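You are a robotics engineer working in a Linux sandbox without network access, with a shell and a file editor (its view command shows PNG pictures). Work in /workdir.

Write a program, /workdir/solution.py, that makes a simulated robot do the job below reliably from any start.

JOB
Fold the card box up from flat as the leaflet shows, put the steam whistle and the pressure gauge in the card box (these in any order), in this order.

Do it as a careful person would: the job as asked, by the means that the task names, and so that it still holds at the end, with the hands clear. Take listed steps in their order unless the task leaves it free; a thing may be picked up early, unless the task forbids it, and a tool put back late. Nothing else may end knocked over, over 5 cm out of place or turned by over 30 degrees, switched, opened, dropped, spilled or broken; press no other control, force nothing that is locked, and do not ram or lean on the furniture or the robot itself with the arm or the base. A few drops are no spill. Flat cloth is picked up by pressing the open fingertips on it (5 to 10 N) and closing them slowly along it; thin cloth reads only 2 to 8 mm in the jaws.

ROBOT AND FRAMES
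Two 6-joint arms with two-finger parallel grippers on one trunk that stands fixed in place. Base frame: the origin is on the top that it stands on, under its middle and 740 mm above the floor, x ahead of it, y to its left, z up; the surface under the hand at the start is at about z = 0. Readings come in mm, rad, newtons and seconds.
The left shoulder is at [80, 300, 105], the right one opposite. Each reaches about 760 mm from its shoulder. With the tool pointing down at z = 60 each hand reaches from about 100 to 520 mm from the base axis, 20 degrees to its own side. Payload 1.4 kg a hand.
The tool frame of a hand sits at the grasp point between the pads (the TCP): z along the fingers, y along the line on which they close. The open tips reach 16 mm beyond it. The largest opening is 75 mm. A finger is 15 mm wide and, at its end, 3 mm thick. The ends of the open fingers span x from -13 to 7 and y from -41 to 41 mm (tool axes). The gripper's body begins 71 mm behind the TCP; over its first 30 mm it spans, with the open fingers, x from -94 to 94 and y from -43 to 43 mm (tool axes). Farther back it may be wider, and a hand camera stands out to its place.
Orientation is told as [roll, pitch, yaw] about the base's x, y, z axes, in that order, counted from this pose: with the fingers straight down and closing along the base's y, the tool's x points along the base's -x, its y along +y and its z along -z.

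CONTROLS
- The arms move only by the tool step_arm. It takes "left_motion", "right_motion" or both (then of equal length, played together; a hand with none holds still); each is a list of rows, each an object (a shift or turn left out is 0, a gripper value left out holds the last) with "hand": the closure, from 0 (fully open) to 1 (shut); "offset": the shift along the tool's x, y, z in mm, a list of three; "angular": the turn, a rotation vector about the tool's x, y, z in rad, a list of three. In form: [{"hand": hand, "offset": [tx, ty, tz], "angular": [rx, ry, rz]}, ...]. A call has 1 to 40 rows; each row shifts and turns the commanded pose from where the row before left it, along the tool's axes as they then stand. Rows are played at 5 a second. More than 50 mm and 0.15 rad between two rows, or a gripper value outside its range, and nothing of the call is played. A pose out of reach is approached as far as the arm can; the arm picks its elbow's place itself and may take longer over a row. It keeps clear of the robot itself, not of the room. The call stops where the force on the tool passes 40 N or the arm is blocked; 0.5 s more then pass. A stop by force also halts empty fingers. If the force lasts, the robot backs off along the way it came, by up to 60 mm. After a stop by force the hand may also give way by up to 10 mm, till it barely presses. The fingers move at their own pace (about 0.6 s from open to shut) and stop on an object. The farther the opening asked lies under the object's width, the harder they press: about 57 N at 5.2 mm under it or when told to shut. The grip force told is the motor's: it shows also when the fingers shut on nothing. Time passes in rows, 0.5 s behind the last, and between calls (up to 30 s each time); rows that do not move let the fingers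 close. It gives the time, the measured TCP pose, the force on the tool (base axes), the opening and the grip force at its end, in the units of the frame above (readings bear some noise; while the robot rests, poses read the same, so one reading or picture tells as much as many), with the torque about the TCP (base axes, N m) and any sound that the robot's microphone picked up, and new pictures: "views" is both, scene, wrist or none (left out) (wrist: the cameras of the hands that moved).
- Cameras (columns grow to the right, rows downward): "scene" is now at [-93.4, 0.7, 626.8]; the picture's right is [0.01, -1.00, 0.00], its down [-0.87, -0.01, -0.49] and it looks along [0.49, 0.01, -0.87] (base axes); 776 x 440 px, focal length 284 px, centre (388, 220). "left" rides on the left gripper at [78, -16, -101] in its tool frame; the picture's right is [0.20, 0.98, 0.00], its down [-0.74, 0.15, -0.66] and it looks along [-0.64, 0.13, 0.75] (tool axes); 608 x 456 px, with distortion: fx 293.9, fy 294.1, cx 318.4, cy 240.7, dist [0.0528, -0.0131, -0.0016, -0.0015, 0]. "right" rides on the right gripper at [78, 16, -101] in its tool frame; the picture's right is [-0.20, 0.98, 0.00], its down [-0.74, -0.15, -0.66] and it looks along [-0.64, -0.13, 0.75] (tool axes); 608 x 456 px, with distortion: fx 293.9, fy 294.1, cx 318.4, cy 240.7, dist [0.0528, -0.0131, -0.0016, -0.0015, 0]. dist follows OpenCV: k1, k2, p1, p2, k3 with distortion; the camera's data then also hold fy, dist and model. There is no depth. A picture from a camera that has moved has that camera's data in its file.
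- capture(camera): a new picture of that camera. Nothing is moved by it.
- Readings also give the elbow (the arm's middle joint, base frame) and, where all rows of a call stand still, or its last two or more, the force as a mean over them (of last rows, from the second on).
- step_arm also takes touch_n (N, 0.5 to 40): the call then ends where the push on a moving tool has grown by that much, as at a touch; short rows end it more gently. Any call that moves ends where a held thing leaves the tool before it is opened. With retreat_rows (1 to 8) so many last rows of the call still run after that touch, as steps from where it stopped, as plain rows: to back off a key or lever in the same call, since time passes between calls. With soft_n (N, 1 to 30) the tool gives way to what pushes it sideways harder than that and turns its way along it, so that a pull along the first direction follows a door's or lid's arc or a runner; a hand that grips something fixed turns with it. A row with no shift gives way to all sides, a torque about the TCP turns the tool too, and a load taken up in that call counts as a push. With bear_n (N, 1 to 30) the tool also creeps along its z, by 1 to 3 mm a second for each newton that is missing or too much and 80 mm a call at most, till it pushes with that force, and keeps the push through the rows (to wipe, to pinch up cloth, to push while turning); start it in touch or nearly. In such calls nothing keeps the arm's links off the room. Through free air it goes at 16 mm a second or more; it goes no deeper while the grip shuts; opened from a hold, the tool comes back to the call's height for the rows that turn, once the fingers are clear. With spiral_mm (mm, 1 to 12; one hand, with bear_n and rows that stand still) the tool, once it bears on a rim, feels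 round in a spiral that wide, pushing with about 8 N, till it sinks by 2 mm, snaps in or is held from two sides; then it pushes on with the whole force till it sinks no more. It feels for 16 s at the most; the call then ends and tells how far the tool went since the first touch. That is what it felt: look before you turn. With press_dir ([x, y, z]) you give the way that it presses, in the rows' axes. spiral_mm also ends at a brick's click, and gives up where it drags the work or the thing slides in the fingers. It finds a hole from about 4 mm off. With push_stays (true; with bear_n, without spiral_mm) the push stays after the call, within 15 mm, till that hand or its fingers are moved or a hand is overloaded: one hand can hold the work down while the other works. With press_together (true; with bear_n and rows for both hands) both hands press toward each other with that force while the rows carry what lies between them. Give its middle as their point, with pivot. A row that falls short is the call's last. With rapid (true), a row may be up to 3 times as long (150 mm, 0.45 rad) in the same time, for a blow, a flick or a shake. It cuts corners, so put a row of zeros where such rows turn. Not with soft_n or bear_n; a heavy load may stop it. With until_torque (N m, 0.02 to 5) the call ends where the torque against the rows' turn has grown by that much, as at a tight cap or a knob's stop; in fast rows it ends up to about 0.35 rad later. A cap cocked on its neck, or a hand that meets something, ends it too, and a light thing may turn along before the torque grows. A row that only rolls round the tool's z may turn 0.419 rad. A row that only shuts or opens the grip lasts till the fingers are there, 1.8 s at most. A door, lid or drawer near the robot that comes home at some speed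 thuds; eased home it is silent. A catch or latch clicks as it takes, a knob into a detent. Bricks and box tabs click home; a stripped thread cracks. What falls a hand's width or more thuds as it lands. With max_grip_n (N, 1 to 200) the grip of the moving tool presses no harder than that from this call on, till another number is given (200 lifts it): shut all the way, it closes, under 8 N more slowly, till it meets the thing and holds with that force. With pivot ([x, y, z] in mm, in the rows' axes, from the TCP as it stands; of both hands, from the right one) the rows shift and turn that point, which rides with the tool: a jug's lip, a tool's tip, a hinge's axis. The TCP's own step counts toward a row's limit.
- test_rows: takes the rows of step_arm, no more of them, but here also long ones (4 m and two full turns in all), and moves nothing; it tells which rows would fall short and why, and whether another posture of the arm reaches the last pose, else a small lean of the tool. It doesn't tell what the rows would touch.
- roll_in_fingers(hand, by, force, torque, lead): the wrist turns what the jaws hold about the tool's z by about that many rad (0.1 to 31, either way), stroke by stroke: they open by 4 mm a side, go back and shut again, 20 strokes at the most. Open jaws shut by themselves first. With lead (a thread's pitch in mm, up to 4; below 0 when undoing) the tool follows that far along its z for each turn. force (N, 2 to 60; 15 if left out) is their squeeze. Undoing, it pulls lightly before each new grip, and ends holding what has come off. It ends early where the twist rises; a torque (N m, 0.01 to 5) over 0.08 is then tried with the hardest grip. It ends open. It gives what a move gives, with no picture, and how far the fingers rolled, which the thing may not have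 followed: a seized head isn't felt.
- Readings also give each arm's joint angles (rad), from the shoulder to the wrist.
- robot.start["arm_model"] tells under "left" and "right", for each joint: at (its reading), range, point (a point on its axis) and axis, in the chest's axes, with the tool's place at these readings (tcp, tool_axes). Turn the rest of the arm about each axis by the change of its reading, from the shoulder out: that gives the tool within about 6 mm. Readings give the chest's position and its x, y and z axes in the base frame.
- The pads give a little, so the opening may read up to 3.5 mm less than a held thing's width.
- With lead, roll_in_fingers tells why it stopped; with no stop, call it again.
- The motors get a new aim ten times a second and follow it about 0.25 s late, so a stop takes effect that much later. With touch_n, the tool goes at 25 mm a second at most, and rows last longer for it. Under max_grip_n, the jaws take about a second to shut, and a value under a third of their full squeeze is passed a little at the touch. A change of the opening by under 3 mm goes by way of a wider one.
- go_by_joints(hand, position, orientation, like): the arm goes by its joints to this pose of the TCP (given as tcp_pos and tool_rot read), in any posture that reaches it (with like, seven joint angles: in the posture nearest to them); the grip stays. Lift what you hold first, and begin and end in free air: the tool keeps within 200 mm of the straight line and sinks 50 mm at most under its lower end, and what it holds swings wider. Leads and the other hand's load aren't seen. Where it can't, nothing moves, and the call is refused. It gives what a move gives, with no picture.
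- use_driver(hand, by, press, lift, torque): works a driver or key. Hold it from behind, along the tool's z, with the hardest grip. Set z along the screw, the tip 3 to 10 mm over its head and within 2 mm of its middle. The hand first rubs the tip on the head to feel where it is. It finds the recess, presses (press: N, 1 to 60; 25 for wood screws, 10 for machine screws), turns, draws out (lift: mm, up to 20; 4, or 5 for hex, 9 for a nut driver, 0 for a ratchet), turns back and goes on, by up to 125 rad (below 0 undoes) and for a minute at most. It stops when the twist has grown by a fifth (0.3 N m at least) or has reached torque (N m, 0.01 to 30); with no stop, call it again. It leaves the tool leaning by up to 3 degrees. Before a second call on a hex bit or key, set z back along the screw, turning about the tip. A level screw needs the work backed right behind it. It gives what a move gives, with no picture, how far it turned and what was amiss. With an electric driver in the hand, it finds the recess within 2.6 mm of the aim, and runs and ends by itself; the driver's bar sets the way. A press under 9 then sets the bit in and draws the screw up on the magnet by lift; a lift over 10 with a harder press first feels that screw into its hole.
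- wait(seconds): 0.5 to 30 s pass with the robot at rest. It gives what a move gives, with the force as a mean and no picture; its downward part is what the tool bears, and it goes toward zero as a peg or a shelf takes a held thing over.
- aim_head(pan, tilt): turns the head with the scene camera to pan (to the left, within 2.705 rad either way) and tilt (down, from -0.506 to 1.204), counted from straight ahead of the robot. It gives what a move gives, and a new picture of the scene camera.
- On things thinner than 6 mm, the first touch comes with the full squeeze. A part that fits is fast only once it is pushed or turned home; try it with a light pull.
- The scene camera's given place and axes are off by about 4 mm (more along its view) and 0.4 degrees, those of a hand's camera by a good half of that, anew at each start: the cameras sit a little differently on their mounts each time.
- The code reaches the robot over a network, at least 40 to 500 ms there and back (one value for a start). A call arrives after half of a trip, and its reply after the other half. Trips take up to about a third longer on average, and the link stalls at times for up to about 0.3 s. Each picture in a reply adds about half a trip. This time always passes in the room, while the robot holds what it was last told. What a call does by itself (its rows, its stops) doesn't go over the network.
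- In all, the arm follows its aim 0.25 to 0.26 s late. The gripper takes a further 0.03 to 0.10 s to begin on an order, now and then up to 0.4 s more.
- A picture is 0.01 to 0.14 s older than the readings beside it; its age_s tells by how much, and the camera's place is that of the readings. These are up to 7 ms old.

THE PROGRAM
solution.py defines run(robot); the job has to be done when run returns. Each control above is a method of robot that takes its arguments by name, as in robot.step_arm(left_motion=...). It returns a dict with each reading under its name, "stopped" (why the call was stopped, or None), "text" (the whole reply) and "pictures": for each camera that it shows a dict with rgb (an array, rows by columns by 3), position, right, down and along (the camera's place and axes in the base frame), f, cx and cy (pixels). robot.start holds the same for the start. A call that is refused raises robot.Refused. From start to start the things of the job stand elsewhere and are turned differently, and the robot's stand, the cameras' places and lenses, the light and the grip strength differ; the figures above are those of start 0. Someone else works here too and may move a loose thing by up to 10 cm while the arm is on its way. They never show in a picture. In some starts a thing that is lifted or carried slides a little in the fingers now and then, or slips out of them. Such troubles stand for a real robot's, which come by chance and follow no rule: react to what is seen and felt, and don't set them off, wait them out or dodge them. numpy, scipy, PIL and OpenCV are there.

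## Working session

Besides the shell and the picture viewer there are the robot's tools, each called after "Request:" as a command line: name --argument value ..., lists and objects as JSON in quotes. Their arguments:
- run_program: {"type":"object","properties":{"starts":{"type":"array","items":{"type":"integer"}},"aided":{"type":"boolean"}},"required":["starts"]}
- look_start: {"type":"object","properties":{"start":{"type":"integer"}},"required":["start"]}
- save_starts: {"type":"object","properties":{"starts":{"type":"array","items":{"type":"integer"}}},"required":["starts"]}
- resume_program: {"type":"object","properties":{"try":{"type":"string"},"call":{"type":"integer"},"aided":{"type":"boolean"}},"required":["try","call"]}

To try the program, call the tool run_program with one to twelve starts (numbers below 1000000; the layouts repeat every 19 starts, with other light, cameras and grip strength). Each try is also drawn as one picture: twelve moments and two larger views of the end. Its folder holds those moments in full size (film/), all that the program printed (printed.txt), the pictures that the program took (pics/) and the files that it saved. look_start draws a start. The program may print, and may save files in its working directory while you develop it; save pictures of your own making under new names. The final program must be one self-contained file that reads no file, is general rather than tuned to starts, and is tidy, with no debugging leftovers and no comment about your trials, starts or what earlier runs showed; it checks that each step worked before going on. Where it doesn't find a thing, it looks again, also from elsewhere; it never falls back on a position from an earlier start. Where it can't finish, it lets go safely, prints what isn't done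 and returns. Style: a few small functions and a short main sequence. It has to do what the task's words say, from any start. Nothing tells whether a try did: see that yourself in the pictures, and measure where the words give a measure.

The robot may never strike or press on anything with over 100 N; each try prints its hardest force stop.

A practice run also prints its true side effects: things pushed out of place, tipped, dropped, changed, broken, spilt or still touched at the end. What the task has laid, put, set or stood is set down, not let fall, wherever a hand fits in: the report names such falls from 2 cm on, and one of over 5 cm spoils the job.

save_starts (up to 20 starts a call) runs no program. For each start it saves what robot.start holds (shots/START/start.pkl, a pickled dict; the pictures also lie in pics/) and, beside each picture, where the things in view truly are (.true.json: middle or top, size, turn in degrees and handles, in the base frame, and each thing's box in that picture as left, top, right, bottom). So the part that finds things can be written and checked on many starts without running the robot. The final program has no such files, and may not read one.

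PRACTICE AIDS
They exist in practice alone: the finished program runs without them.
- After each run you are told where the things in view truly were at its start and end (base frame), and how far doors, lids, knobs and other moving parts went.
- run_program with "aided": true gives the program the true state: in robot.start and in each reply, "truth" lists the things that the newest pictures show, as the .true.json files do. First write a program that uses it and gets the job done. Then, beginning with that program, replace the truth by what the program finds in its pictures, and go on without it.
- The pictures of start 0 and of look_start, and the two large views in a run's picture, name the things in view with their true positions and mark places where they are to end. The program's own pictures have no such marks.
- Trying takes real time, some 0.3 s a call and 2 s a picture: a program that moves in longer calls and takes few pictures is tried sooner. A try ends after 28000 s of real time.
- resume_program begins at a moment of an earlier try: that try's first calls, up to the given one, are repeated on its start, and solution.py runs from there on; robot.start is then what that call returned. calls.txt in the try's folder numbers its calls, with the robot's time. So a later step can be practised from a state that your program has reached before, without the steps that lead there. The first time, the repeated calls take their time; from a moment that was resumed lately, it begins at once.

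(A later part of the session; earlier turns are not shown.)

```bash
cd /workdir; sed -n 1400,1712p solution.py
```

```text
        cell.world.expect({("ear", wall, side): 68 for wall in (NEAR, FAR)})
        ready_end(cell, side)
    else:
        raise Trouble("an end wall would not fold")
    work(cell, side, "an inner wall", lambda: cell.clicks and cell.pressed and fold(("outer", side)) > 82,
         lambda: close_end(cell, side), shapes, 7)


def fold_box(cell):
    put_in_place(cell)
    stand_walls(cell)
    for side in (RIGHT, LEFT):
        ready_end(cell, side)
    for side in (LEFT, RIGHT):
        finish_end(cell, side)
    park(cell, RIGHT, LEFT)


# ---------------------------------------------------------------- the whistle and the gauge

# x, y, z and heading of the left hand; the right hand mirrors it
LOOKOUTS = [(280, 260, 135, 85), (200, 400, 170, 85), (200, 400, 135, 30), (330, 300, 135, 10), (260, 330, 135, -60)]
INSIDE = vec(HALF_WIDTH, 87)


def clearance(cell, side, goal, start=None):
    """How near a hand on its way to a goal comes to what stands around the table."""
    points = np.concatenate(hand_hulls(OPENING)) - TIP
    return cell.table.room([points @ pose.tool.T + pose.tip for pose in cell.route(side, goal, 45, start=start)[1:]]).min()


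def look_about(cell, lookout):
    """Pictures of all cameras, the hands being at a lookout if they have room there."""
    x, y, z, heading = lookout
    goals = {side: Pose((x, y * side, z), attitude(heading * side, -5), OPENING) for side in NAME}
    goals = {side: goal for side, goal in goals.items() if clearance(cell, side, goal) > 20}
    if goals:
        cell.travel(goals, 110, loosely=True)
    return [cell.view(side) for side in (LEFT, RIGHT, None)]


def search(cell, thing):
    """Find a thing anywhere on the table: with the head, and then also with the hands from several places."""
    for lookout in [None] + LOOKOUTS:
        views = look_about(cell, lookout) if lookout else [cell.view()]
        if cell.find(thing, views) or thing.place is not None and cell.find(thing, views, 40, 0.3):
            return
    raise Trouble(f"the {thing.name} is not to be seen")


def survey(cell):
    """Find the blank, the two things, and what stands around the free table."""
    cell.take(cell.robot.aim_head(pan=0.0, tilt=1.05))
    views = [cell.view(side) for side in (LEFT, RIGHT, None)][-1:]
    for lookout in LOOKOUTS:
        views += look_about(cell, lookout)
        found = cell.find_box(views[-1:])
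        cell.table = Table([view for view in views if not view.arm], panel_hulls(cell.world.panels()) if found else ())
        if found:
            break
    else:
        raise Trouble("the card box is not to be seen")
    ahead = cell.table.room([(262, y, 0) for y in range(-150, 151, 25)]).min()
    cell.work_place[0] -= np.clip(148 - ahead, 0, 18)
    for thing in cell.things:
        if not cell.find(thing, views):
            search(cell, thing)


def room(cell, points, thing):
    """How near points come to the things around the table, the card's standing panels, and the other thing."""
    gaps = [cell.table.room(points).min()] + [other.distance(points) for other in cell.things if other is not thing]
    for panel, (rotation, origin) in cell.world.panels().items():
        if rotation[2, 2] < 0.9:
            local = (points - origin) @ rotation
            gaps.append(np.maximum(beyond(SHAPE[panel][3], local), np.abs(local[:, 2] - THICK / 2) - THICK / 2).min())
    return min(gaps)


def at_place(grip, place, height):
    return grip.within(turn(UP * place[2]), vec(*place[:2], height))


def drawn_back(pose, height):
    """A pose moved back along its fingers till it is higher by so much."""
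    return pose.moved(pose.tool[:, 2] * height / pose.tool[2, 2])


def awkwardness(cell, side, pose, thing, start=None):
    """A cost for coming to hold a thing in a pose: for want of room, of reach, and of play in the joints."""
    arm, above = cell.arms[side], drawn_back(pose, 80)
    path, miss = cell.reach(side, [above, pose], arm.home)
    play = np.minimum(path - arm.range[:, 0], arm.range[:, 1] - path).min()
    points = (np.concatenate([finger_rims(pose.gap), *hand_hulls(pose.gap)]) - TIP) @ pose.tool.T + pose.tip
    shoulder = np.hypot(*(points - arm.points[0]).T[:2]).min()
    cost = (8 * miss + np.interp(room(cell, points, thing), (-40, 0, 8, 25), (200, 30, 6, 0)) + np.interp(play, (0, 0.35), (10, 0))
            + np.interp(shoulder, (40, 55, 90), (200, 20, 0)) + 2 * abs(path[-1][-1])
            + np.interp(clearance(cell, side, above, start), (-30, 0, 20), (120, 25, 0)))
    if cost < 100 and (shoulder < 100 or np.hypot(*points.T[:2]).min() < 125):
        return cost + 150 * cell.meets_body(side, cell.route(side, above, 90) + [pose.moved(-10 * UP)])
    return cost


def plan(cell, thing, places, tried):
    """The hand, the grip and the place among the (cost, place) choices that suit each other best."""
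    picks = []
    for side, heading, pitch, gap in itertools.product(NAME, thing.headings, (0, 15, -12, 28, -25), (OPENING, thing.width + 14)):
        grip = Pose(2 * UP + attitude(heading, pitch) @ TIP * (1, 1, 0), attitude(heading, pitch), gap)
        cost = awkwardness(cell, side, at_place(grip, thing.place, thing.base), thing)
        picks.append((cost + abs(pitch) / 5 + 6 * (gap < OPENING) + 15 * tried.count((side, heading)), side, heading, grip))
    plans = [(first + second + awkwardness(cell, side, at_place(grip.moved(gap=thing.width + 8), place, THICK), thing,
                                           at_place(grip, thing.place, 25)), side, heading, grip, place)
             for first, side, heading, grip in sorted(picks, key=by_cost)[:8] for second, place in sorted(places, key=by_cost)[:14]]
    cost, side, heading, grip, place = min(plans, key=by_cost)
    if cost > 150 + 15 * len(tried):
        raise Trouble(f"no hand can get at the {thing.name}")
    tried.append((side, heading))
    return side, grip, place


def come_above(cell, side, thing, grip):
    """Bring the open hand over a thing, looking at it ever closer. Gives the pose that takes it."""
    planned = thing.place.copy()
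    for height in (85, 45, 45):
        before = thing.place
        place = vec(*before[:2], planned[2] + wrap(before[2] - planned[2], thing.period))
        if height > 50:
            cell.travel({side: drawn_back(at_place(grip.moved(gap=OPENING), place, thing.base), height)})
        else:
            cell.move({side: drawn_back(at_place(grip, place, thing.base), height)})
        if not cell.find(thing, [cell.view(side)], 130 if height > 50 else 40):
            raise Trouble(f"the {thing.name} is gone")
        swing = wrap(thing.place[2] - planned[2], thing.period)
        if np.hypot(*(thing.place - planned)[:2]) > 45 or abs(swing) > 0.35:
            raise Moved
        if height < 50 and np.hypot(*(thing.place - before)[:2]) < 6:
            break
    return at_place(grip, vec(*thing.place[:2], planned[2] + swing), thing.base)


def feel_down(cell, side, pose):
    """Lower a hand to a pose and on till it is held up. Gives by how much it then stands above the pose."""
    cell.move({side: pose.moved(12 * UP)}, step=12)
    cell.settle(side, 1.5)
    for depth in (6, 11, 16, 21):
        cell.move({side: pose.moved(-depth * UP)}, step=5, rest=2)
        height = cell.actual(side).tip[2] - pose.tip[2]
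        if height + depth > 6:
            break
    return height


def pick_up(cell, side, thing, grip):
    arm, pose = cell.arms[side], come_above(cell, side, thing, grip)
    height = feel_down(cell, side, pose.moved(-2 * UP))
    if height > 13:
        raise Trouble(f"a finger came down on the {thing.name}")
    cell.world.touch(arm, THICK * lies_inside(cell, thing))
    pose = cell.meant(side)
    pose.tip[2] = cell.actual(side).tip[2] + 2
    cell.move({side: [pose, pose.moved(gap=0)]}, step=6, rest=7, max_grip_n=45)
    if abs(arm.width - thing.width) > 6:
        raise Trouble(f"the fingers missed the {thing.name}")
    cell.carrier = side
    cell.move({side: pose.moved(25 * UP, gap=0)}, step=10)


def set_down(cell, side, thing, grip, place, floor):
    """Lower the thing that a hand holds till it rests at a place, and let go."""
    arm, pose = cell.arms[side], at_place(grip.moved(gap=0), place, floor)
    cell.move({side: pose.moved(45 * UP)}, step=15)
    cell.settle(side, 1.5)
    if feel_down(cell, side, pose) > 16:
        raise Trouble(f"the {thing.name} came down on something")
    pose = cell.meant(side)
    pose.tip[2], pose.gap, cell.carrier = cell.actual(side).tip[2] - 1, arm.width + 12, None
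    thing.place, thing.base = place, floor
    cell.move({side: [pose.moved(gap=0), pose, pose, pose, pose.moved(25 * UP), pose.moved(70 * UP)]}, step=10, max_grip_n=200)
    cell.move({side: cell.meant(side).moved(gap=OPENING)}, rest=3)


def let_go(cell, side):
    """Draw a hand back; what it still holds is first lowered till it rests."""
    arm = cell.arms[side]
    if cell.carrier == side and arm.width > 15:
        with contextlib.suppress(Trouble):
            here = cell.actual(side).moved(gap=0)
            for height in np.arange(here.tip[2], -15, -8):
                cell.move({side: here.moved((height - here.tip[2]) * UP)}, step=8, rest=2)
                if cell.actual(side).tip[2] > height + 10:
                    break
    cell.carrier = None
    cell.move({side: cell.actual(side).moved(gap=min(OPENING, arm.width + 12))}, rest=4, loosely=True, max_grip_n=200)
    cell.withdraw(side, 90, arm.width + 3)


def carry(cell, thing, places, into_box, tried):
    """Pick a thing up and set it down at the best of the places, which move along with the box if they are in it."""
    side, grip, place = plan(cell, thing, places, tried)
    rotation, origin = cell.world.frame()
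    in_box = vec(*((vec(*place[:2], 0) - origin) @ rotation)[:2], place[2] - cell.world.state[2])
    park(cell, -side)
    try:
        pick_up(cell, side, thing, grip)
        height = 70 if into_box else 42
        cell.travel({side: at_place(grip.moved(gap=0), place, height)}, height, 42, 22)
        if abs(cell.arms[side].width - thing.width) > 8:
            raise Trouble(f"the {thing.name} slipped out")
        if into_box:
            with contextlib.suppress(Moved):
                cell.look(side, None)
            place = from_box(cell, in_box)
            cell.move({side: at_place(grip.moved(gap=0), place, height)})
        set_down(cell, side, thing, grip, place, THICK * into_box)
    except Trouble:
        let_go(cell, side)
        raise
    return side


def relocate(cell, thing, done, places, into_box):
    """Move a thing till it is seen to lie as it should."""
    tried = []
    for _ in range(14):
        if done(cell, thing):
            return
        try:
            side = carry(cell, thing, places(cell, thing), into_box, tried)
            if into_box:
                cell.look(side, None)
            if cell.find(thing, [cell.view(side), cell.view()], 40, 0.25):
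                continue
        except Moved:
            continue
        except Trouble:
            pass
        park(cell, LEFT, RIGHT)
        with contextlib.suppress(Moved):
            cell.look(None)
        thing.base = 0.0
        search(cell, thing)
    if not done(cell, thing):
        raise Trouble(f"the {thing.name} would not go to its place")


def from_box(cell, place):
    rotation, origin = cell.world.frame()
    return vec(*(rotation @ vec(*place[:2], 0) + origin)[:2], place[2] + cell.world.state[2])


def extent(thing, box_place, place=None):
    """How far out the points of a thing lie, across and along a box."""
    return np.abs((np.concatenate(thing.hulls(place)) - (*box_place[:2], 0)) @ turn(UP * box_place[2]))[:, :2]


def lies_inside(cell, thing):
    return bool((extent(thing, cell.world.state[BOX]) < INSIDE + 15).all())


def out_of_the_way(cell, thing, place=None, margin=0.0):
    """Whether a thing lies clear of the blank's way to the work place, and of the hands' work there."""
    stages = [(stage, (118, 205)) for stage in np.linspace(cell.world.state[BOX], cell.work_place, 6)]
    stages.append((cell.work_place, (135, 255)))
    return not any((extent(thing, stage, place) < np.add(half, margin)).all(1).any() for stage, half in stages)


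def free_places(cell, thing):
    """Spots beside the work, with what speaks against each."""
    places = [vec(x, side * y, np.radians(yaw))
              for side in NAME for x in (240, 320, 400) for y in (340, 390, 440) for yaw in range(0, 360, 45)]
    return [(np.interp(room(cell, np.concatenate(thing.hulls(place)), thing), (10, 60, 90), (200, 15, 0))
             + np.hypot(*(place - thing.place)[:2]) / 20 + abs(place[0] - 320) / 20, place)
            for place in places if out_of_the_way(cell, thing, place, 25)]


def box_places(cell, thing):
    """Spots in the box, with what speaks against each: the long thing goes along a wall."""
    if thing.size > 50:
        spots = [(x, 0, yaw) for x in (26, -26) for yaw in (0, 180)]
    else:
        spots = [(x, y, yaw + half) for x in (-25, 25) for y in (0, 25, -25) for yaw in (25, -25) for half in (0, 180)]
    places = [from_box(cell, vec(x, y, np.radians(yaw))) for x, y, yaw in spots]
    return [(np.interp(room(cell, np.concatenate(thing.hulls(place)), thing), (-10, 0, 8), (200, 40, 0)) + 4 * (spot[0] < 0)
             + abs(spot[1]) / 10, place) for spot, place in zip(spots, places)]


def clear_table(cell):
    for thing in cell.things:
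        relocate(cell, thing, out_of_the_way, free_places, False)


def pack(cell):
    for thing in cell.things:
        search(cell, thing)
        relocate(cell, thing, lies_inside, box_places, True)


# ---------------------------------------------------------------- the job

def run(robot):
    cell = Cell(robot)
    steps = [("finding the things", survey), ("making room", clear_table), ("folding the box", fold_box),
             ("putting the whistle and the gauge in", pack)]
    try:
        while steps:
            steps[0][1](cell)
            steps.pop(0)
    except (Trouble, robot.Refused) as trouble:
        print(f"Stopped: {trouble}. Not done: " + ", ".join(name for name, _ in steps))
    with contextlib.suppress(Trouble, robot.Refused):
        if cell.carrier:
            let_go(cell, cell.carrier)
        park(cell, *sorted(NAME, key=lambda side: side == cell.holder))
```

```bash
cd /workdir; ls runs/054_start100; head -5 runs/054_start100/calls.txt | cut -c1-300; for d in runs/054_start*; do echo "== $d"; grep -iE "stop|left the|slip|thud" $d/calls.txt | cut -c1-220 | head -12; done
```

```text
calls.txt
film
film.png
pics
printed.txt
solution.py
1 1.2 s aim_head
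2 1.4 s capture
3 1.6 s capture
4 1.8 s capture
5 7.0 s step_arm
== runs/054_start100
== runs/054_start101
== runs/054_start102
== runs/054_start103
== runs/054_start104
== runs/054_start105
== runs/054_start106
== runs/054_start107
== runs/054_start108
== runs/054_start109
== runs/054_start110
== runs/054_start111
```

View /workdir/runs/054_start100/film.png

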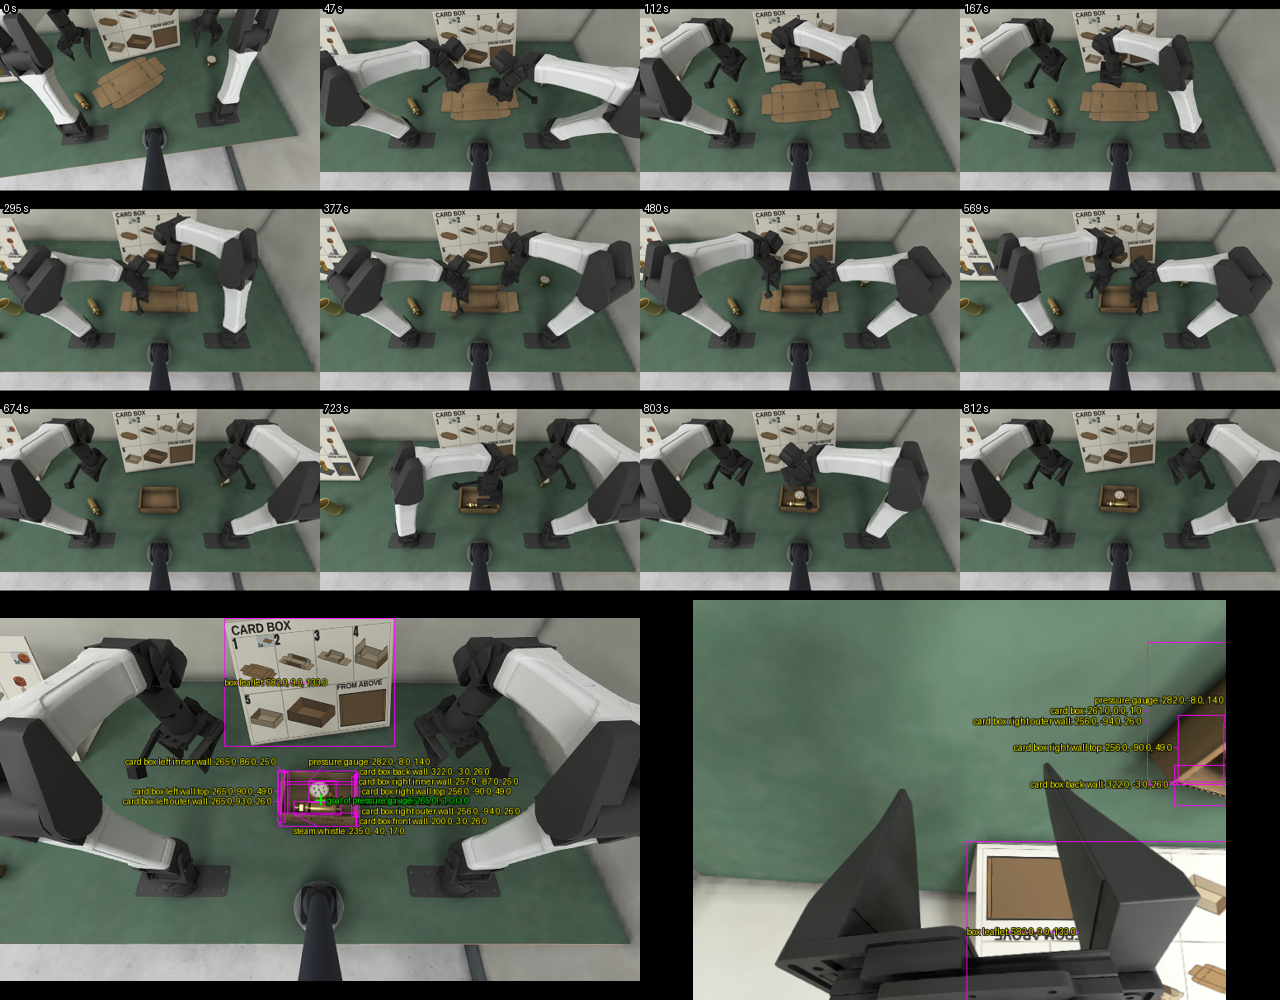

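View /workdir/runs/054_start101/film.png

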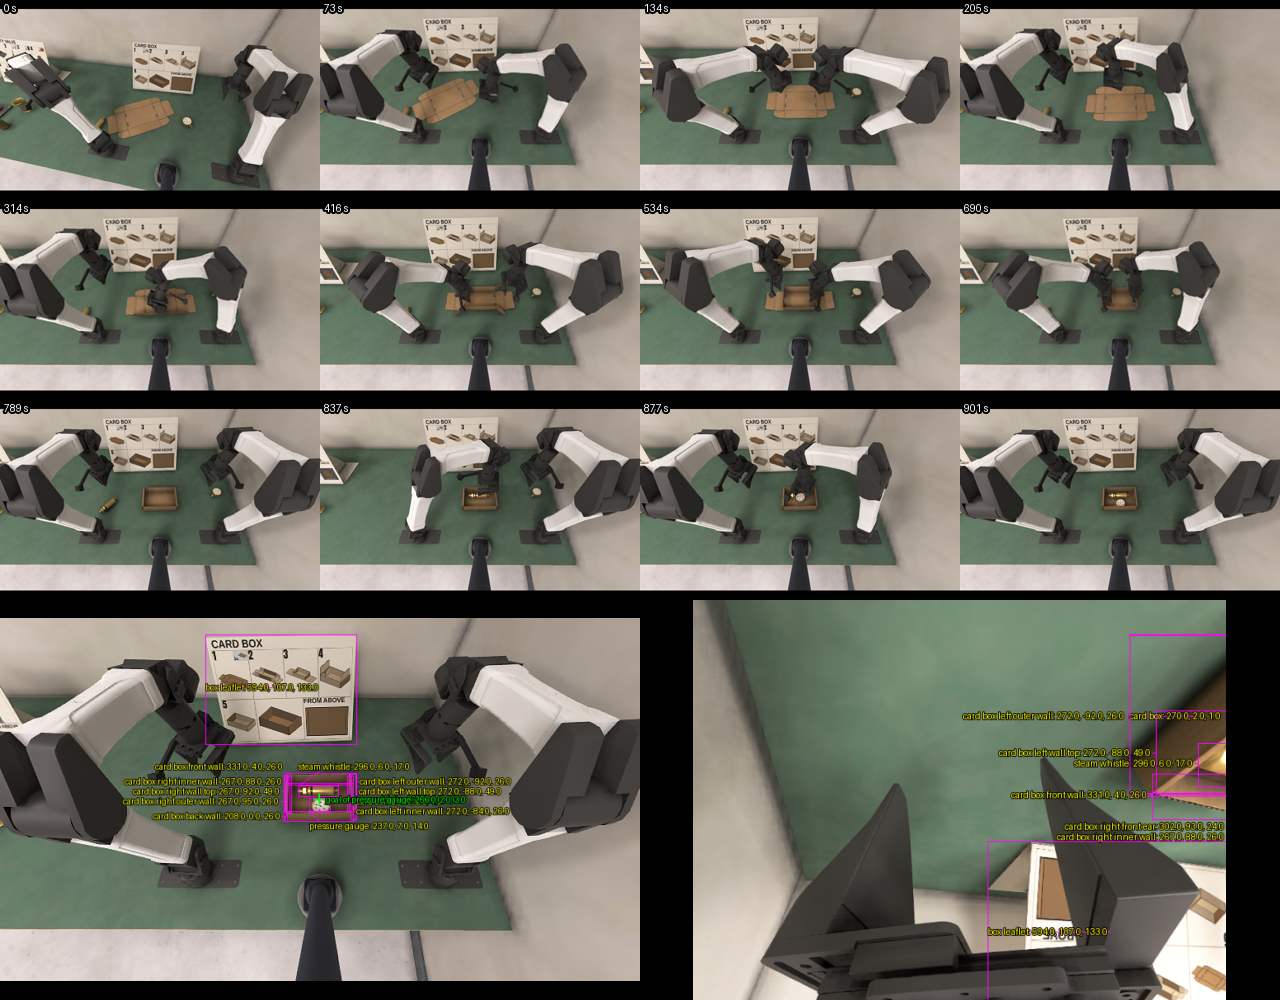

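Request:
run_program --starts '[112,113,114,115,116,117,118,2119,3120,4121,5122,6123]' --aided false

```text
start 112: the program ran to its end; ended at 919 s after 520 calls; force stops 1, the hardest at 40 N; side effects: none; picture: runs/055_start112/film.png
truly, at the start (base frame, mm): card box middle [398.0, -71.0, 2.0], turned -108.0 degrees; steam whistle middle [253.0, 229.0, 14.0], turned -43.0 degrees; card box inside top [401.0, -72.0, 3.0], turned -108.0 degrees; pressure gauge middle [186.0, -236.0, 12.0], turned -96.0 degrees; card box right inner wall middle [344.0, -234.0, 2.0], turned to 0.0 degrees (shut 90.0, open 0.0); card box right back ear middle [441.0, -209.0, 2.0], turned to 0.0 degrees (shut 90.0, open 0.0); card box right wall top middle [352.0, -209.0, 2.0], turned to 0.0 degrees (shut 90.0, open 0.0); card box right outer wall middle [361.0, -183.0, 2.0], turned to 0.0 degrees (shut 90.0, open 0.0); card box right front ear middle [281.0, -156.0, 2.0], turned to 0.0 degrees (shut 90.0, open 0.0); card box left inner wall middle [452.0, 92.0, 2.0], turned to 0.0 degrees (shut 90.0, open 0.0); card box back wall middle [479.0, -98.0, 2.0], turned to 0.0 degrees (shut 90.0, open 0.0); card box left front ear middle [354.0, 66.0, 2.0], turned to 0.0 degrees (shut 90.0, open 0.0); card box left wall top middle [443.0, 66.0, 2.0], turned to 0.0 degrees (shut 90.0, open 0.0); card box left outer wall middle [435.0, 40.0, 2.0], turned to 0.0 degrees (shut 90.0, open 0.0); card box front wall middle [316.0, -44.0, 2.0], turned to 0.0 degrees (shut 90.0, open 0.0); box leaflet middle [637.0, -69.0, 133.0], turned -91.0 degrees
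truly, at the end (base frame, mm): card box middle [268.0, 0.0, 1.0], turned -92.0 degrees; steam whistle middle [294.0, 1.0, 17.0], turned 178.0 degrees; card box inside top [272.0, 0.0, 3.0], turned -92.0 degrees; pressure gauge middle [248.0, 14.0, 14.0], turned 20.0 degrees; card box right wall top middle [265.0, -90.0, 49.0], turned to 93.4 degrees (shut 90.0, open 0.0); card box left wall top middle [272.0, 90.0, 49.0], turned to 93.1 degrees (shut 90.0, open 0.0); card box right back ear middle [299.0, -92.0, 24.0], turned to 89.5 degrees (shut 90.0, open 0.0); card box right outer wall middle [264.0, -93.0, 26.0], turned to 89.4 degrees (shut 90.0, open 0.0); card box left outer wall middle [272.0, 93.0, 26.0], turned to 89.4 degrees (shut 90.0, open 0.0); card box right inner wall middle [265.0, -86.0, 25.0], turned to 85.7 degrees (shut 90.0, open 0.0); card box left back ear middle [306.0, 89.0, 24.0], turned to 89.5 degrees (shut 90.0, open 0.0); card box left inner wall middle [272.0, 86.0, 26.0], turned to 86.0 degrees (shut 90.0, open 0.0); card box right front ear middle [230.0, -89.0, 24.0], turned to 89.5 degrees (shut 90.0, open 0.0); card box back wall middle [329.0, -3.0, 26.0], turned to 91.2 degrees (shut 90.0, open 0.0); card box front wall middle [207.0, 3.0, 26.0], turned to 89.7 degrees (shut 90.0, open 0.0); box leaflet middle [637.0, -69.0, 133.0], turned -91.0 degrees
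truly, parts that move: card box right inner wall turns from 90 (shut) to 0 (open) degrees: 0 at the start, -0.2 to 111.4 on the way, 85.7 at the end; card box right back ear turns from 90 (shut) to 0 (open) degrees: 0 at the start, -78.9 to 162.5 on the way, 89.5 at the end; card box right wall top turns from 90 (shut) to 0 (open) degrees: 0 at the start, -0.5 to 98.8 on the way, 93.4 at the end; card box right outer wall turns from 90 (shut) to 0 (open) degrees: 0 at the start, -0.2 to 90.6 on the way, 89.4 at the end; card box right front ear turns from 90 (shut) to 0 (open) degrees: 0 at the start, -60.6 to 165.7 on the way, 89.5 at the end; card box left inner wall turns from 90 (shut) to 0 (open) degrees: 0 at the start, -0.2 to 110 on the way, 86 at the end; card box back wall turns from 90 (shut) to 0 (open) degrees: 0 at the start, 0 to 161.1 on the way, 91.2 at the end; card box left front ear turns from 90 (shut) to 0 (open) degrees: 0 at the start, -60.6 to 166.7 on the way, 89.5 at the end

start 113: the program ran to its end; ended at 825 s after 487 calls; force stops 0; side effects: none; picture: runs/055_start113/film.png
truly, at the start (base frame, mm): card box middle [234.0, 42.0, 2.0], turned -59.0 degrees; steam whistle middle [361.0, 258.0, 14.0], turned 136.0 degrees; card box inside top [238.0, 45.0, 3.0], turned -59.0 degrees; pressure gauge middle [193.0, -176.0, 12.0], turned 24.0 degrees; card box left back ear middle [245.0, 186.0, 2.0], turned to 0.0 degrees (shut 90.0, open 0.0); card box right inner wall middle [323.0, -104.0, 2.0], turned to 0.0 degrees (shut 90.0, open 0.0); card box back wall middle [307.0, 87.0, 2.0], turned to 0.0 degrees (shut 90.0, open 0.0); card box right wall top middle [309.0, -81.0, 2.0], turned to 0.0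 degrees (shut 90.0, open 0.0); card box right outer wall middle [295.0, -58.0, 2.0], turned to 0.0 degrees (shut 90.0, open 0.0); card box right front ear middle [223.0, -101.0, 2.0], turned to 0.0 degrees (shut 90.0, open 0.0); card box left wall top middle [159.0, 166.0, 2.0], turned to 0.0 degrees (shut 90.0, open 0.0); card box left outer wall middle [173.0, 143.0, 2.0], turned to 0.0 degrees (shut 90.0, open 0.0); card box left inner wall middle [145.0, 189.0, 2.0], turned to 0.0 degrees (shut 90.0, open 0.0); card box right back ear middle [367.0, -14.0, 2.0], turned to 0.0 degrees (shut 90.0, open 0.0); box leaflet middle [575.0, -37.0, 133.0], turned -102.0 degrees; card box left front ear middle [101.0, 98.0, 2.0], turned to 0.0 degrees (shut 90.0, open 0.0)
truly, at the end (base frame, mm): card box middle [268.0, 5.0, 1.0], turned -92.0 degrees; steam whistle middle [294.0, 8.0, 17.0], turned -1.0 degrees; card box inside top [272.0, 5.0, 3.0], turned -92.0 degrees; pressure gauge middle [247.0, 13.0, 14.0], turned 154.0 degrees; card box left wall top middle [271.0, 95.0, 49.0], turned to 93.3 degrees (shut 90.0, open 0.0); card box right wall top middle [265.0, -85.0, 49.0], turned to 93.5 degrees (shut 90.0, open 0.0); card box left outer wall middle [271.0, 99.0, 26.0], turned to 89.4 degrees (shut 90.0, open 0.0); card box right back ear middle [299.0, -86.0, 24.0], turned to 89.5 degrees (shut 90.0, open 0.0); card box right outer wall middle [265.0, -88.0, 26.0], turned to 89.4 degrees (shut 90.0, open 0.0); card box left back ear middle [305.0, 94.0, 24.0], turned to 89.5 degrees (shut 90.0, open 0.0); card box left inner wall middle [270.0, 92.0, 25.0], turned to 85.8 degrees (shut 90.0, open 0.0); card box right inner wall middle [265.0, -81.0, 25.0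], turned to 85.6 degrees (shut 90.0, open 0.0); card box right front ear middle [230.0, -84.0, 24.0], turned to 89.5 degrees (shut 90.0, open 0.0); card box back wall middle [329.0, 3.0, 26.0], turned to 90.4 degrees (shut 90.0, open 0.0); card box front wall middle [206.0, 7.0, 26.0], turned to 89.5 degrees (shut 90.0, open 0.0); box leaflet middle [575.0, -37.0, 133.0], turned -102.0 degrees
truly, parts that move: card box left back ear turns from 90 (shut) to 0 (open) degrees: 0 at the start, -78.8 to 162 on the way, 89.5 at the end; card box right inner wall turns from 90 (shut) to 0 (open) degrees: 0 at the start, -0.3 to 109.5 on the way, 85.6 at the end; card box back wall turns from 90 (shut) to 0 (open) degrees: 0 at the start, 0 to 161.1 on the way, 90.4 at the end; card box right wall top turns from 90 (shut) to 0 (open) degrees: 0 at the start, -0.3 to 98.5 on the way, 93.5 at the end; card box right outer wall turns from 90 (shut) to 0 (open) degrees: 0 at the start, -0.2 to 90.6 on the way, 89.4 at the end; card box right front ear turns from 90 (shut) to 0 (open) degrees: 0 at the start, -72.1 to 165.5 on the way, 89.5 at the end; card box left wall top turns from 90 (shut) to 0 (open) degrees: 0 at the start, -0.3 to 98.4 on the way, 93.3 at the end; card box left outer wall turns from 90 (shut) to 0 (open) degrees: 0 at the start, -0.2 to 91.7 on the way, 89.4 at the end

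start 114: the program ran to its end; ended at 866 s after 456 calls; force stops 0; side effects: none; picture: runs/055_start114/film.png
truly, at the start (base frame, mm): card box middle [286.0, -50.0, 2.0], turned -73.0 degrees; steam whistle middle [429.0, 269.0, 14.0], turned 179.0 degrees; card box inside top [290.0, -49.0, 3.0], turned -73.0 degrees; pressure gauge middle [302.0, -314.0, 12.0], turned -52.0 degrees; card box right inner wall middle [335.0, -214.0, 2.0], turned to 0.0 degrees (shut 90.0, open 0.0); card box right wall top middle [327.0, -189.0, 2.0], turned to 0.0 degrees (shut 90.0, open 0.0); card box right outer wall middle [319.0, -162.0, 2.0], turned to 0.0 degrees (shut 90.0, open 0.0); card box right back ear middle [400.0, -138.0, 2.0], turned to 0.0 degrees (shut 90.0, open 0.0); card box right front ear middle [238.0, -186.0, 2.0], turned to 0.0 degrees (shut 90.0, open 0.0); card box left back ear middle [333.0, 86.0, 2.0], turned to 0.0 degrees (shut 90.0, open 0.0); card box left inner wall middle [237.0, 115.0, 2.0], turned to 0.0 degrees (shut 90.0, open 0.0); card box left wall top middle [244.0, 89.0, 2.0], turned to 0.0 degrees (shut 90.0, open 0.0); card box back wall middle [368.0, -25.0, 2.0], turned to 0.0 degrees (shut 90.0, open 0.0); card box left outer wall middle [252.0, 63.0, 2.0], turned to 0.0 degrees (shut 90.0, open 0.0); card box front wall middle [204.0, -74.0, 2.0], turned to 0.0 degrees (shut 90.0, open 0.0); box leaflet middle [605.0, 37.0, 133.0], turned -88.0 degrees
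truly, at the end (base frame, mm): card box middle [249.0, -2.0, 1.0], turned -91.0 degrees; steam whistle middle [274.0, 0.0, 17.0], turned -2.0 degrees; card box inside top [253.0, -2.0, 3.0], turned -91.0 degrees; pressure gauge middle [219.0, 3.0, 14.0], turned -156.0 degrees; card box left wall top middle [250.0, 88.0, 49.0], turned to 93.3 degrees (shut 90.0, open 0.0); card box left outer wall middle [250.0, 92.0, 26.0], turned to 89.4 degrees (shut 90.0, open 0.0); card box right wall top middle [248.0, -92.0, 49.0], turned to 93.3 degrees (shut 90.0, open 0.0); card box left inner wall middle [250.0, 84.0, 25.0], turned to 85.8 degrees (shut 90.0, open 0.0); card box right outer wall middle [248.0, -96.0, 26.0], turned to 89.4 degrees (shut 90.0, open 0.0); card box right back ear middle [282.0, -92.0, 24.0], turned to 89.5 degrees (shut 90.0, open 0.0); card box right inner wall middle [248.0, -88.0, 25.0], turned to 85.8 degrees (shut 90.0, open 0.0); card box back wall middle [310.0, -3.0, 26.0], turned to 91.3 degrees (shut 90.0, open 0.0); card box front wall middle [188.0, -1.0, 26.0], turned to 91.3 degrees (shut 90.0, open 0.0); box leaflet middle [605.0, 37.0, 133.0], turned -88.0 degrees
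truly, parts that move: card box right inner wall turns from 90 (shut) to 0 (open) degrees: 0 at the start, 0 to 109.9 on the way, 85.8 at the end; card box right wall top turns from 90 (shut) to 0 (open) degrees: 0 at the start, -0.5 to 98.8 on the way, 93.3 at the end; card box right outer wall turns from 90 (shut) to 0 (open) degrees: 0 at the start, -0.2 to 90.6 on the way, 89.4 at the end; card box right back ear turns from 90 (shut) to 0 (open) degrees: 0 at the start, -78.9 to 158.7 on the way, 89.5 at the end; card box right front ear turns from 90 (shut) to 0 (open) degrees: 0 at the start, -78.9 to 162.3 on the way, 89.5 at the end; card box left back ear turns from 90 (shut) to 0 (open) degrees: 0 at the start, -78.9 to 159.5 on the way, 89.5 at the end; card box left inner wall turns from 90 (shut) to 0 (open) degrees: 0 at the start, -0.2 to 110.7 on the way, 85.8 at the end; card box left wall top turns from 90 (shut) to 0 (open) degrees: 0 at the start, -0.2 to 98.4 on the way, 93.3 at the end

start 115: the program ran to its end; ended at 1021 s after 466 calls; force stops 1, the hardest at 40 N; side effects: none; picture: runs/055_start115/film.png
truly, at the start (base frame, mm): card box middle [372.0, -99.0, 2.0], turned -112.0 degrees; steam whistle middle [199.0, 165.0, 14.0], turned 126.0 degrees; card box inside top [376.0, -101.0, 3.0], turned -112.0 degrees; pressure gauge middle [307.0, -394.0, 12.0], turned 142.0 degrees; card box right back ear middle [407.0, -239.0, 2.0], turned to 0.0 degrees (shut 90.0, open 0.0); card box right inner wall middle [308.0, -259.0, 2.0], turned to 0.0 degrees (shut 90.0, open 0.0); card box right wall top middle [318.0, -234.0, 2.0], turned to 0.0 degrees (shut 90.0, open 0.0); card box right outer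 wall middle [328.0, -208.0, 2.0], turned to 0.0 degrees (shut 90.0, open 0.0); card box back wall middle [452.0, -131.0, 2.0], turned to -0.0 degrees (shut 90.0, open 0.0); card box right front ear middle [250.0, -176.0, 2.0], turned to 0.0 degrees (shut 90.0, open 0.0); card box left inner wall middle [436.0, 60.0, 2.0], turned to 0.0 degrees (shut 90.0, open 0.0); card box front wall middle [293.0, -67.0, 2.0], turned to 0.0 degrees (shut 90.0, open 0.0); card box left wall top middle [426.0, 35.0, 2.0], turned to 0.0 degrees (shut 90.0, open 0.0); card box left front ear middle [337.0, 41.0, 2.0], turned to 0.0 degrees (shut 90.0, open 0.0); box leaflet middle [609.0, -69.0, 133.0], turned -95.0 degrees; card box left outer wall middle [416.0, 10.0, 2.0], turned to 0.0 degrees (shut 90.0, open 0.0)
truly, at the end (base frame, mm): card box middle [262.0, -2.0, 1.0], turned -92.0 degrees; steam whistle middle [236.0, 0.0, 17.0], turned -5.0 degrees; card box inside top [266.0, -2.0, 3.0], turned -92.0 degrees; pressure gauge middle [286.0, -10.0, 14.0], turned 22.0 degrees; card box right wall top middle [259.0, -92.0, 49.0], turned to 93.4 degrees (shut 90.0, open 0.0); card box left wall top middle [264.0, 88.0, 49.0], turned to 92.5 degrees (shut 90.0, open 0.0); card box right outer wall middle [259.0, -96.0, 26.0], turned to 89.4 degrees (shut 90.0, open 0.0); card box left outer wall middle [264.0, 91.0, 26.0], turned to 89.4 degrees (shut 90.0, open 0.0); card box right inner wall middle [259.0, -89.0, 25.0], turned to 85.7 degrees (shut 90.0, open 0.0); card box left inner wall middle [264.0, 84.0, 26.0], turned to 86.6 degrees (shut 90.0, open 0.0); card box right front ear middle [225.0, -91.0, 24.0], turned to 89.5 degrees (shut 90.0, open 0.0); card box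 back wall middle [323.0, -4.0, 26.0], turned to 91.4 degrees (shut 90.0, open 0.0); card box front wall middle [201.0, -1.0, 26.0], turned to 91.1 degrees (shut 90.0, open 0.0); box leaflet middle [609.0, -69.0, 133.0], turned -95.0 degrees
truly, parts that move: card box right back ear turns from 90 (shut) to 0 (open) degrees: 0 at the start, -78.5 to 162.7 on the way, 89.5 at the end; card box right inner wall turns from 90 (shut) to 0 (open) degrees: 0 at the start, -0.4 to 110.6 on the way, 85.7 at the end; card box right wall top turns from 90 (shut) to 0 (open) degrees: 0 at the start, -0.6 to 98.8 on the way, 93.4 at the end; card box right outer wall turns from 90 (shut) to 0 (open) degrees: 0 at the start, -0.2 to 90.6 on the way, 89.4 at the end; card box back wall turns from 90 (shut) to 0 (open) degrees: -0 at the start, -0 to 161 on the way, 91.4 at the end; card box right front ear turns from 90 (shut) to 0 (open) degrees: 0 at the start, -78.8 to 159.5 on the way, 89.5 at the end; card box left inner wall turns from 90 (shut) to 0 (open) degrees: 0 at the start, 0 to 111.1 on the way, 86.6 at the end; card box front wall turns from 90 (shut) to 0 (open) degrees: 0 at the start, 0 to 161.2 on the way, 91.1 at the end

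start 116: the program ran to its end; ended at 1059 s after 485 calls; force stops 0; side effects: none; picture: runs/055_start116/film.png
truly, at the start (base frame, mm): card box middle [336.0, -112.0, 2.0], turned 111.0 degrees; steam whistle middle [310.0, 263.0, 14.0], turned 117.0 degrees; card box inside top [333.0, -114.0, 3.0], turned 111.0 degrees; pressure gauge middle [421.0, -334.0, 12.0], turned -8.0 degrees; card box left inner wall middle [398.0, -272.0, 2.0], turned to 0.0 degrees (shut 90.0, open 0.0); card box left wall top middle [389.0, -247.0, 2.0], turned to 0.0 degrees (shut 90.0, open 0.0); card box left outer wall middle [379.0, -222.0, 2.0], turned to 0.0 degrees (shut 90.0, open 0.0); card box left back ear middle [300.0, -252.0, 2.0], turned to 0.0 degrees (shut 90.0, open 0.0); card box left front ear middle [457.0, -191.0, 2.0], turned to 0.0 degrees (shut 90.0, open 0.0); card box back wall middle [256.0, -143.0, 2.0], turned to 0.0 degrees (shut 90.0, open 0.0); card box front wall middle [416.0, -81.0, 2.0], turned to 0.0 degrees (shut 90.0, open 0.0); card box right front ear middle [373.0, 27.0, 2.0], turned to 0.0 degrees (shut 90.0, open 0.0); card box right inner wall middle [274.0, 48.0, 2.0], turned to 0.0 degrees (shut 90.0, open 0.0); box leaflet middle [608.0, -60.0, 133.0], turned -85.0 degrees; card box right wall top middle [284.0, 23.0, 2.0], turned to 0.0 degrees (shut 90.0, open 0.0); card box right outer wall middle [294.0, -3.0, 2.0], turned to 0.0 degrees (shut 90.0, open 0.0)
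truly, at the end (base frame, mm): card box middle [281.0, 0.0, 1.0], turned 86.0 degrees; steam whistle middle [255.0, 2.0, 17.0], turned -2.0 degrees; card box inside top [277.0, 0.0, 3.0], turned 86.0 degrees; pressure gauge middle [299.0, -11.0, 14.0], turned -23.0 degrees; card box right wall top middle [287.0, 90.0, 49.0], turned to 93.1 degrees (shut 90.0, open 0.0); card box left wall top middle [275.0, -90.0, 49.0], turned to 93.0 degrees (shut 90.0, open 0.0); card box right outer wall middle [287.0, 93.0, 26.0], turned to 89.4 degrees (shut 90.0, open 0.0); card box left outer wall middle [275.0, -94.0, 26.0], turned to 89.4 degrees (shut 90.0, open 0.0); card box right inner wall middle [287.0, 86.0, 26.0], turned to 86.0 degrees (shut 90.0, open 0.0); card box left inner wall middle [275.0, -87.0, 26.0], turned to 86.1 degrees (shut 90.0, open 0.0); card box left back ear middle [241.0, -88.0, 24.0], turned to 89.5 degrees (shut 90.0, open 0.0); card box front wall middle [343.0, -5.0, 26.0], turned to 89.2 degrees (shut 90.0, open 0.0); card box back wall middle [220.0, 4.0, 26.0], turned to 90.3 degrees (shut 90.0, open 0.0); box leaflet middle [608.0, -60.0, 133.0], turned -85.0 degrees
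truly, parts that move: card box left inner wall turns from 90 (shut) to 0 (open) degrees: 0 at the start, -0.5 to 100.9 on the way, 86.1 at the end; card box left wall top turns from 90 (shut) to 0 (open) degrees: 0 at the start, 0 to 98.5 on the way, 93 at the end; card box left outer wall turns from 90 (shut) to 0 (open) degrees: 0 at the start, -0.1 to 90.6 on the way, 89.4 at the end; card box left back ear turns from 90 (shut) to 0 (open) degrees: 0 at the start, -74.3 to 163 on the way, 89.5 at the end; card box left front ear turns from 90 (shut) to 0 (open) degrees: 0 at the start, -44.2 to 166.9 on the way, 89.5 at the end; card box back wall turns from 90 (shut) to 0 (open) degrees: 0 at the start, 0 to 160.1 on the way, 90.3 at the end; card box front wall turns from 90 (shut) to 0 (open) degrees: 0 at the start, 0 to 151.6 on the way, 89.2 at the end; card box right front ear turns from 90 (shut) to 0 (open) degrees: 0 at the start, -44.2 to 167.8 on the way, 89.5 at the end

start 117: the program ran to its end; ended at 914 s after 456 calls; force stops 0; side effects: none; picture: runs/055_start117/film.png
truly, at the start (base frame, mm): card box middle [313.0, 13.0, 2.0], turned 117.0 degrees; steam whistle middle [263.0, 331.0, 14.0], turned -137.0 degrees; card box inside top [310.0, 11.0, 3.0], turned 117.0 degrees; pressure gauge middle [306.0, -239.0, 12.0], turned 147.0 degrees; card box right front ear middle [336.0, 155.0, 2.0], turned to 0.0 degrees (shut 90.0, open 0.0); card box left inner wall middle [391.0, -140.0, 2.0], turned to 0.0 degrees (shut 90.0, open 0.0); card box left wall top middle [379.0, -116.0, 2.0], turned to 0.0 degrees (shut 90.0, open 0.0); card box left back ear middle [291.0, -129.0, 2.0], turned to 0.0 degrees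 (shut 90.0, open 0.0); card box right inner wall middle [236.0, 166.0, 2.0], turned to 0.0 degrees (shut 90.0, open 0.0); card box left outer wall middle [366.0, -92.0, 2.0], turned to 0.0 degrees (shut 90.0, open 0.0); card box right wall top middle [248.0, 142.0, 2.0], turned to 0.0 degrees (shut 90.0, open 0.0); card box right outer wall middle [260.0, 118.0, 2.0], turned to 0.0 degrees (shut 90.0, open 0.0); card box front wall middle [390.0, 52.0, 2.0], turned to 0.0 degrees (shut 90.0, open 0.0); card box left front ear middle [441.0, -53.0, 2.0], turned to 0.0 degrees (shut 90.0, open 0.0); box leaflet middle [590.0, 96.0, 133.0], turned -87.0 degrees; card box right back ear middle [185.0, 79.0, 2.0], turned to 0.0 degrees (shut 90.0, open 0.0)
truly, at the end (base frame, mm): card box middle [265.0, -10.0, 1.0], turned 89.0 degrees; steam whistle middle [240.0, -9.0, 17.0], turned 178.0 degrees; card box inside top [261.0, -10.0, 3.0], turned 89.0 degrees; pressure gauge middle [292.0, -17.0, 14.0], turned 24.0 degrees; card box left wall top middle [263.0, -100.0, 49.0], turned to 89.8 degrees (shut 90.0, open 0.0); card box left outer wall middle [263.0, -103.0, 26.0], turned to 89.4 degrees (shut 90.0, open 0.0); card box left inner wall middle [263.0, -96.0, 26.0], turned to 89.4 degrees (shut 90.0, open 0.0); card box right wall top middle [268.0, 80.0, 49.0], turned to 93.5 degrees (shut 90.0, open 0.0); card box left back ear middle [229.0, -99.0, 24.0], turned to 89.5 degrees (shut 90.0, open 0.0); card box right outer wall middle [268.0, 84.0, 26.0], turned to 89.4 degrees (shut 90.0, open 0.0); card box right inner wall middle [268.0, 77.0, 25.0], turned to 85.7 degrees (shut 90.0, open 0.0); card box front wall middle [326.0, -11.0, 26.0], turned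 to 90.8 degrees (shut 90.0, open 0.0); card box back wall middle [204.0, -8.0, 26.0], turned to 90.6 degrees (shut 90.0, open 0.0); box leaflet middle [590.0, 96.0, 133.0], turned -87.0 degrees
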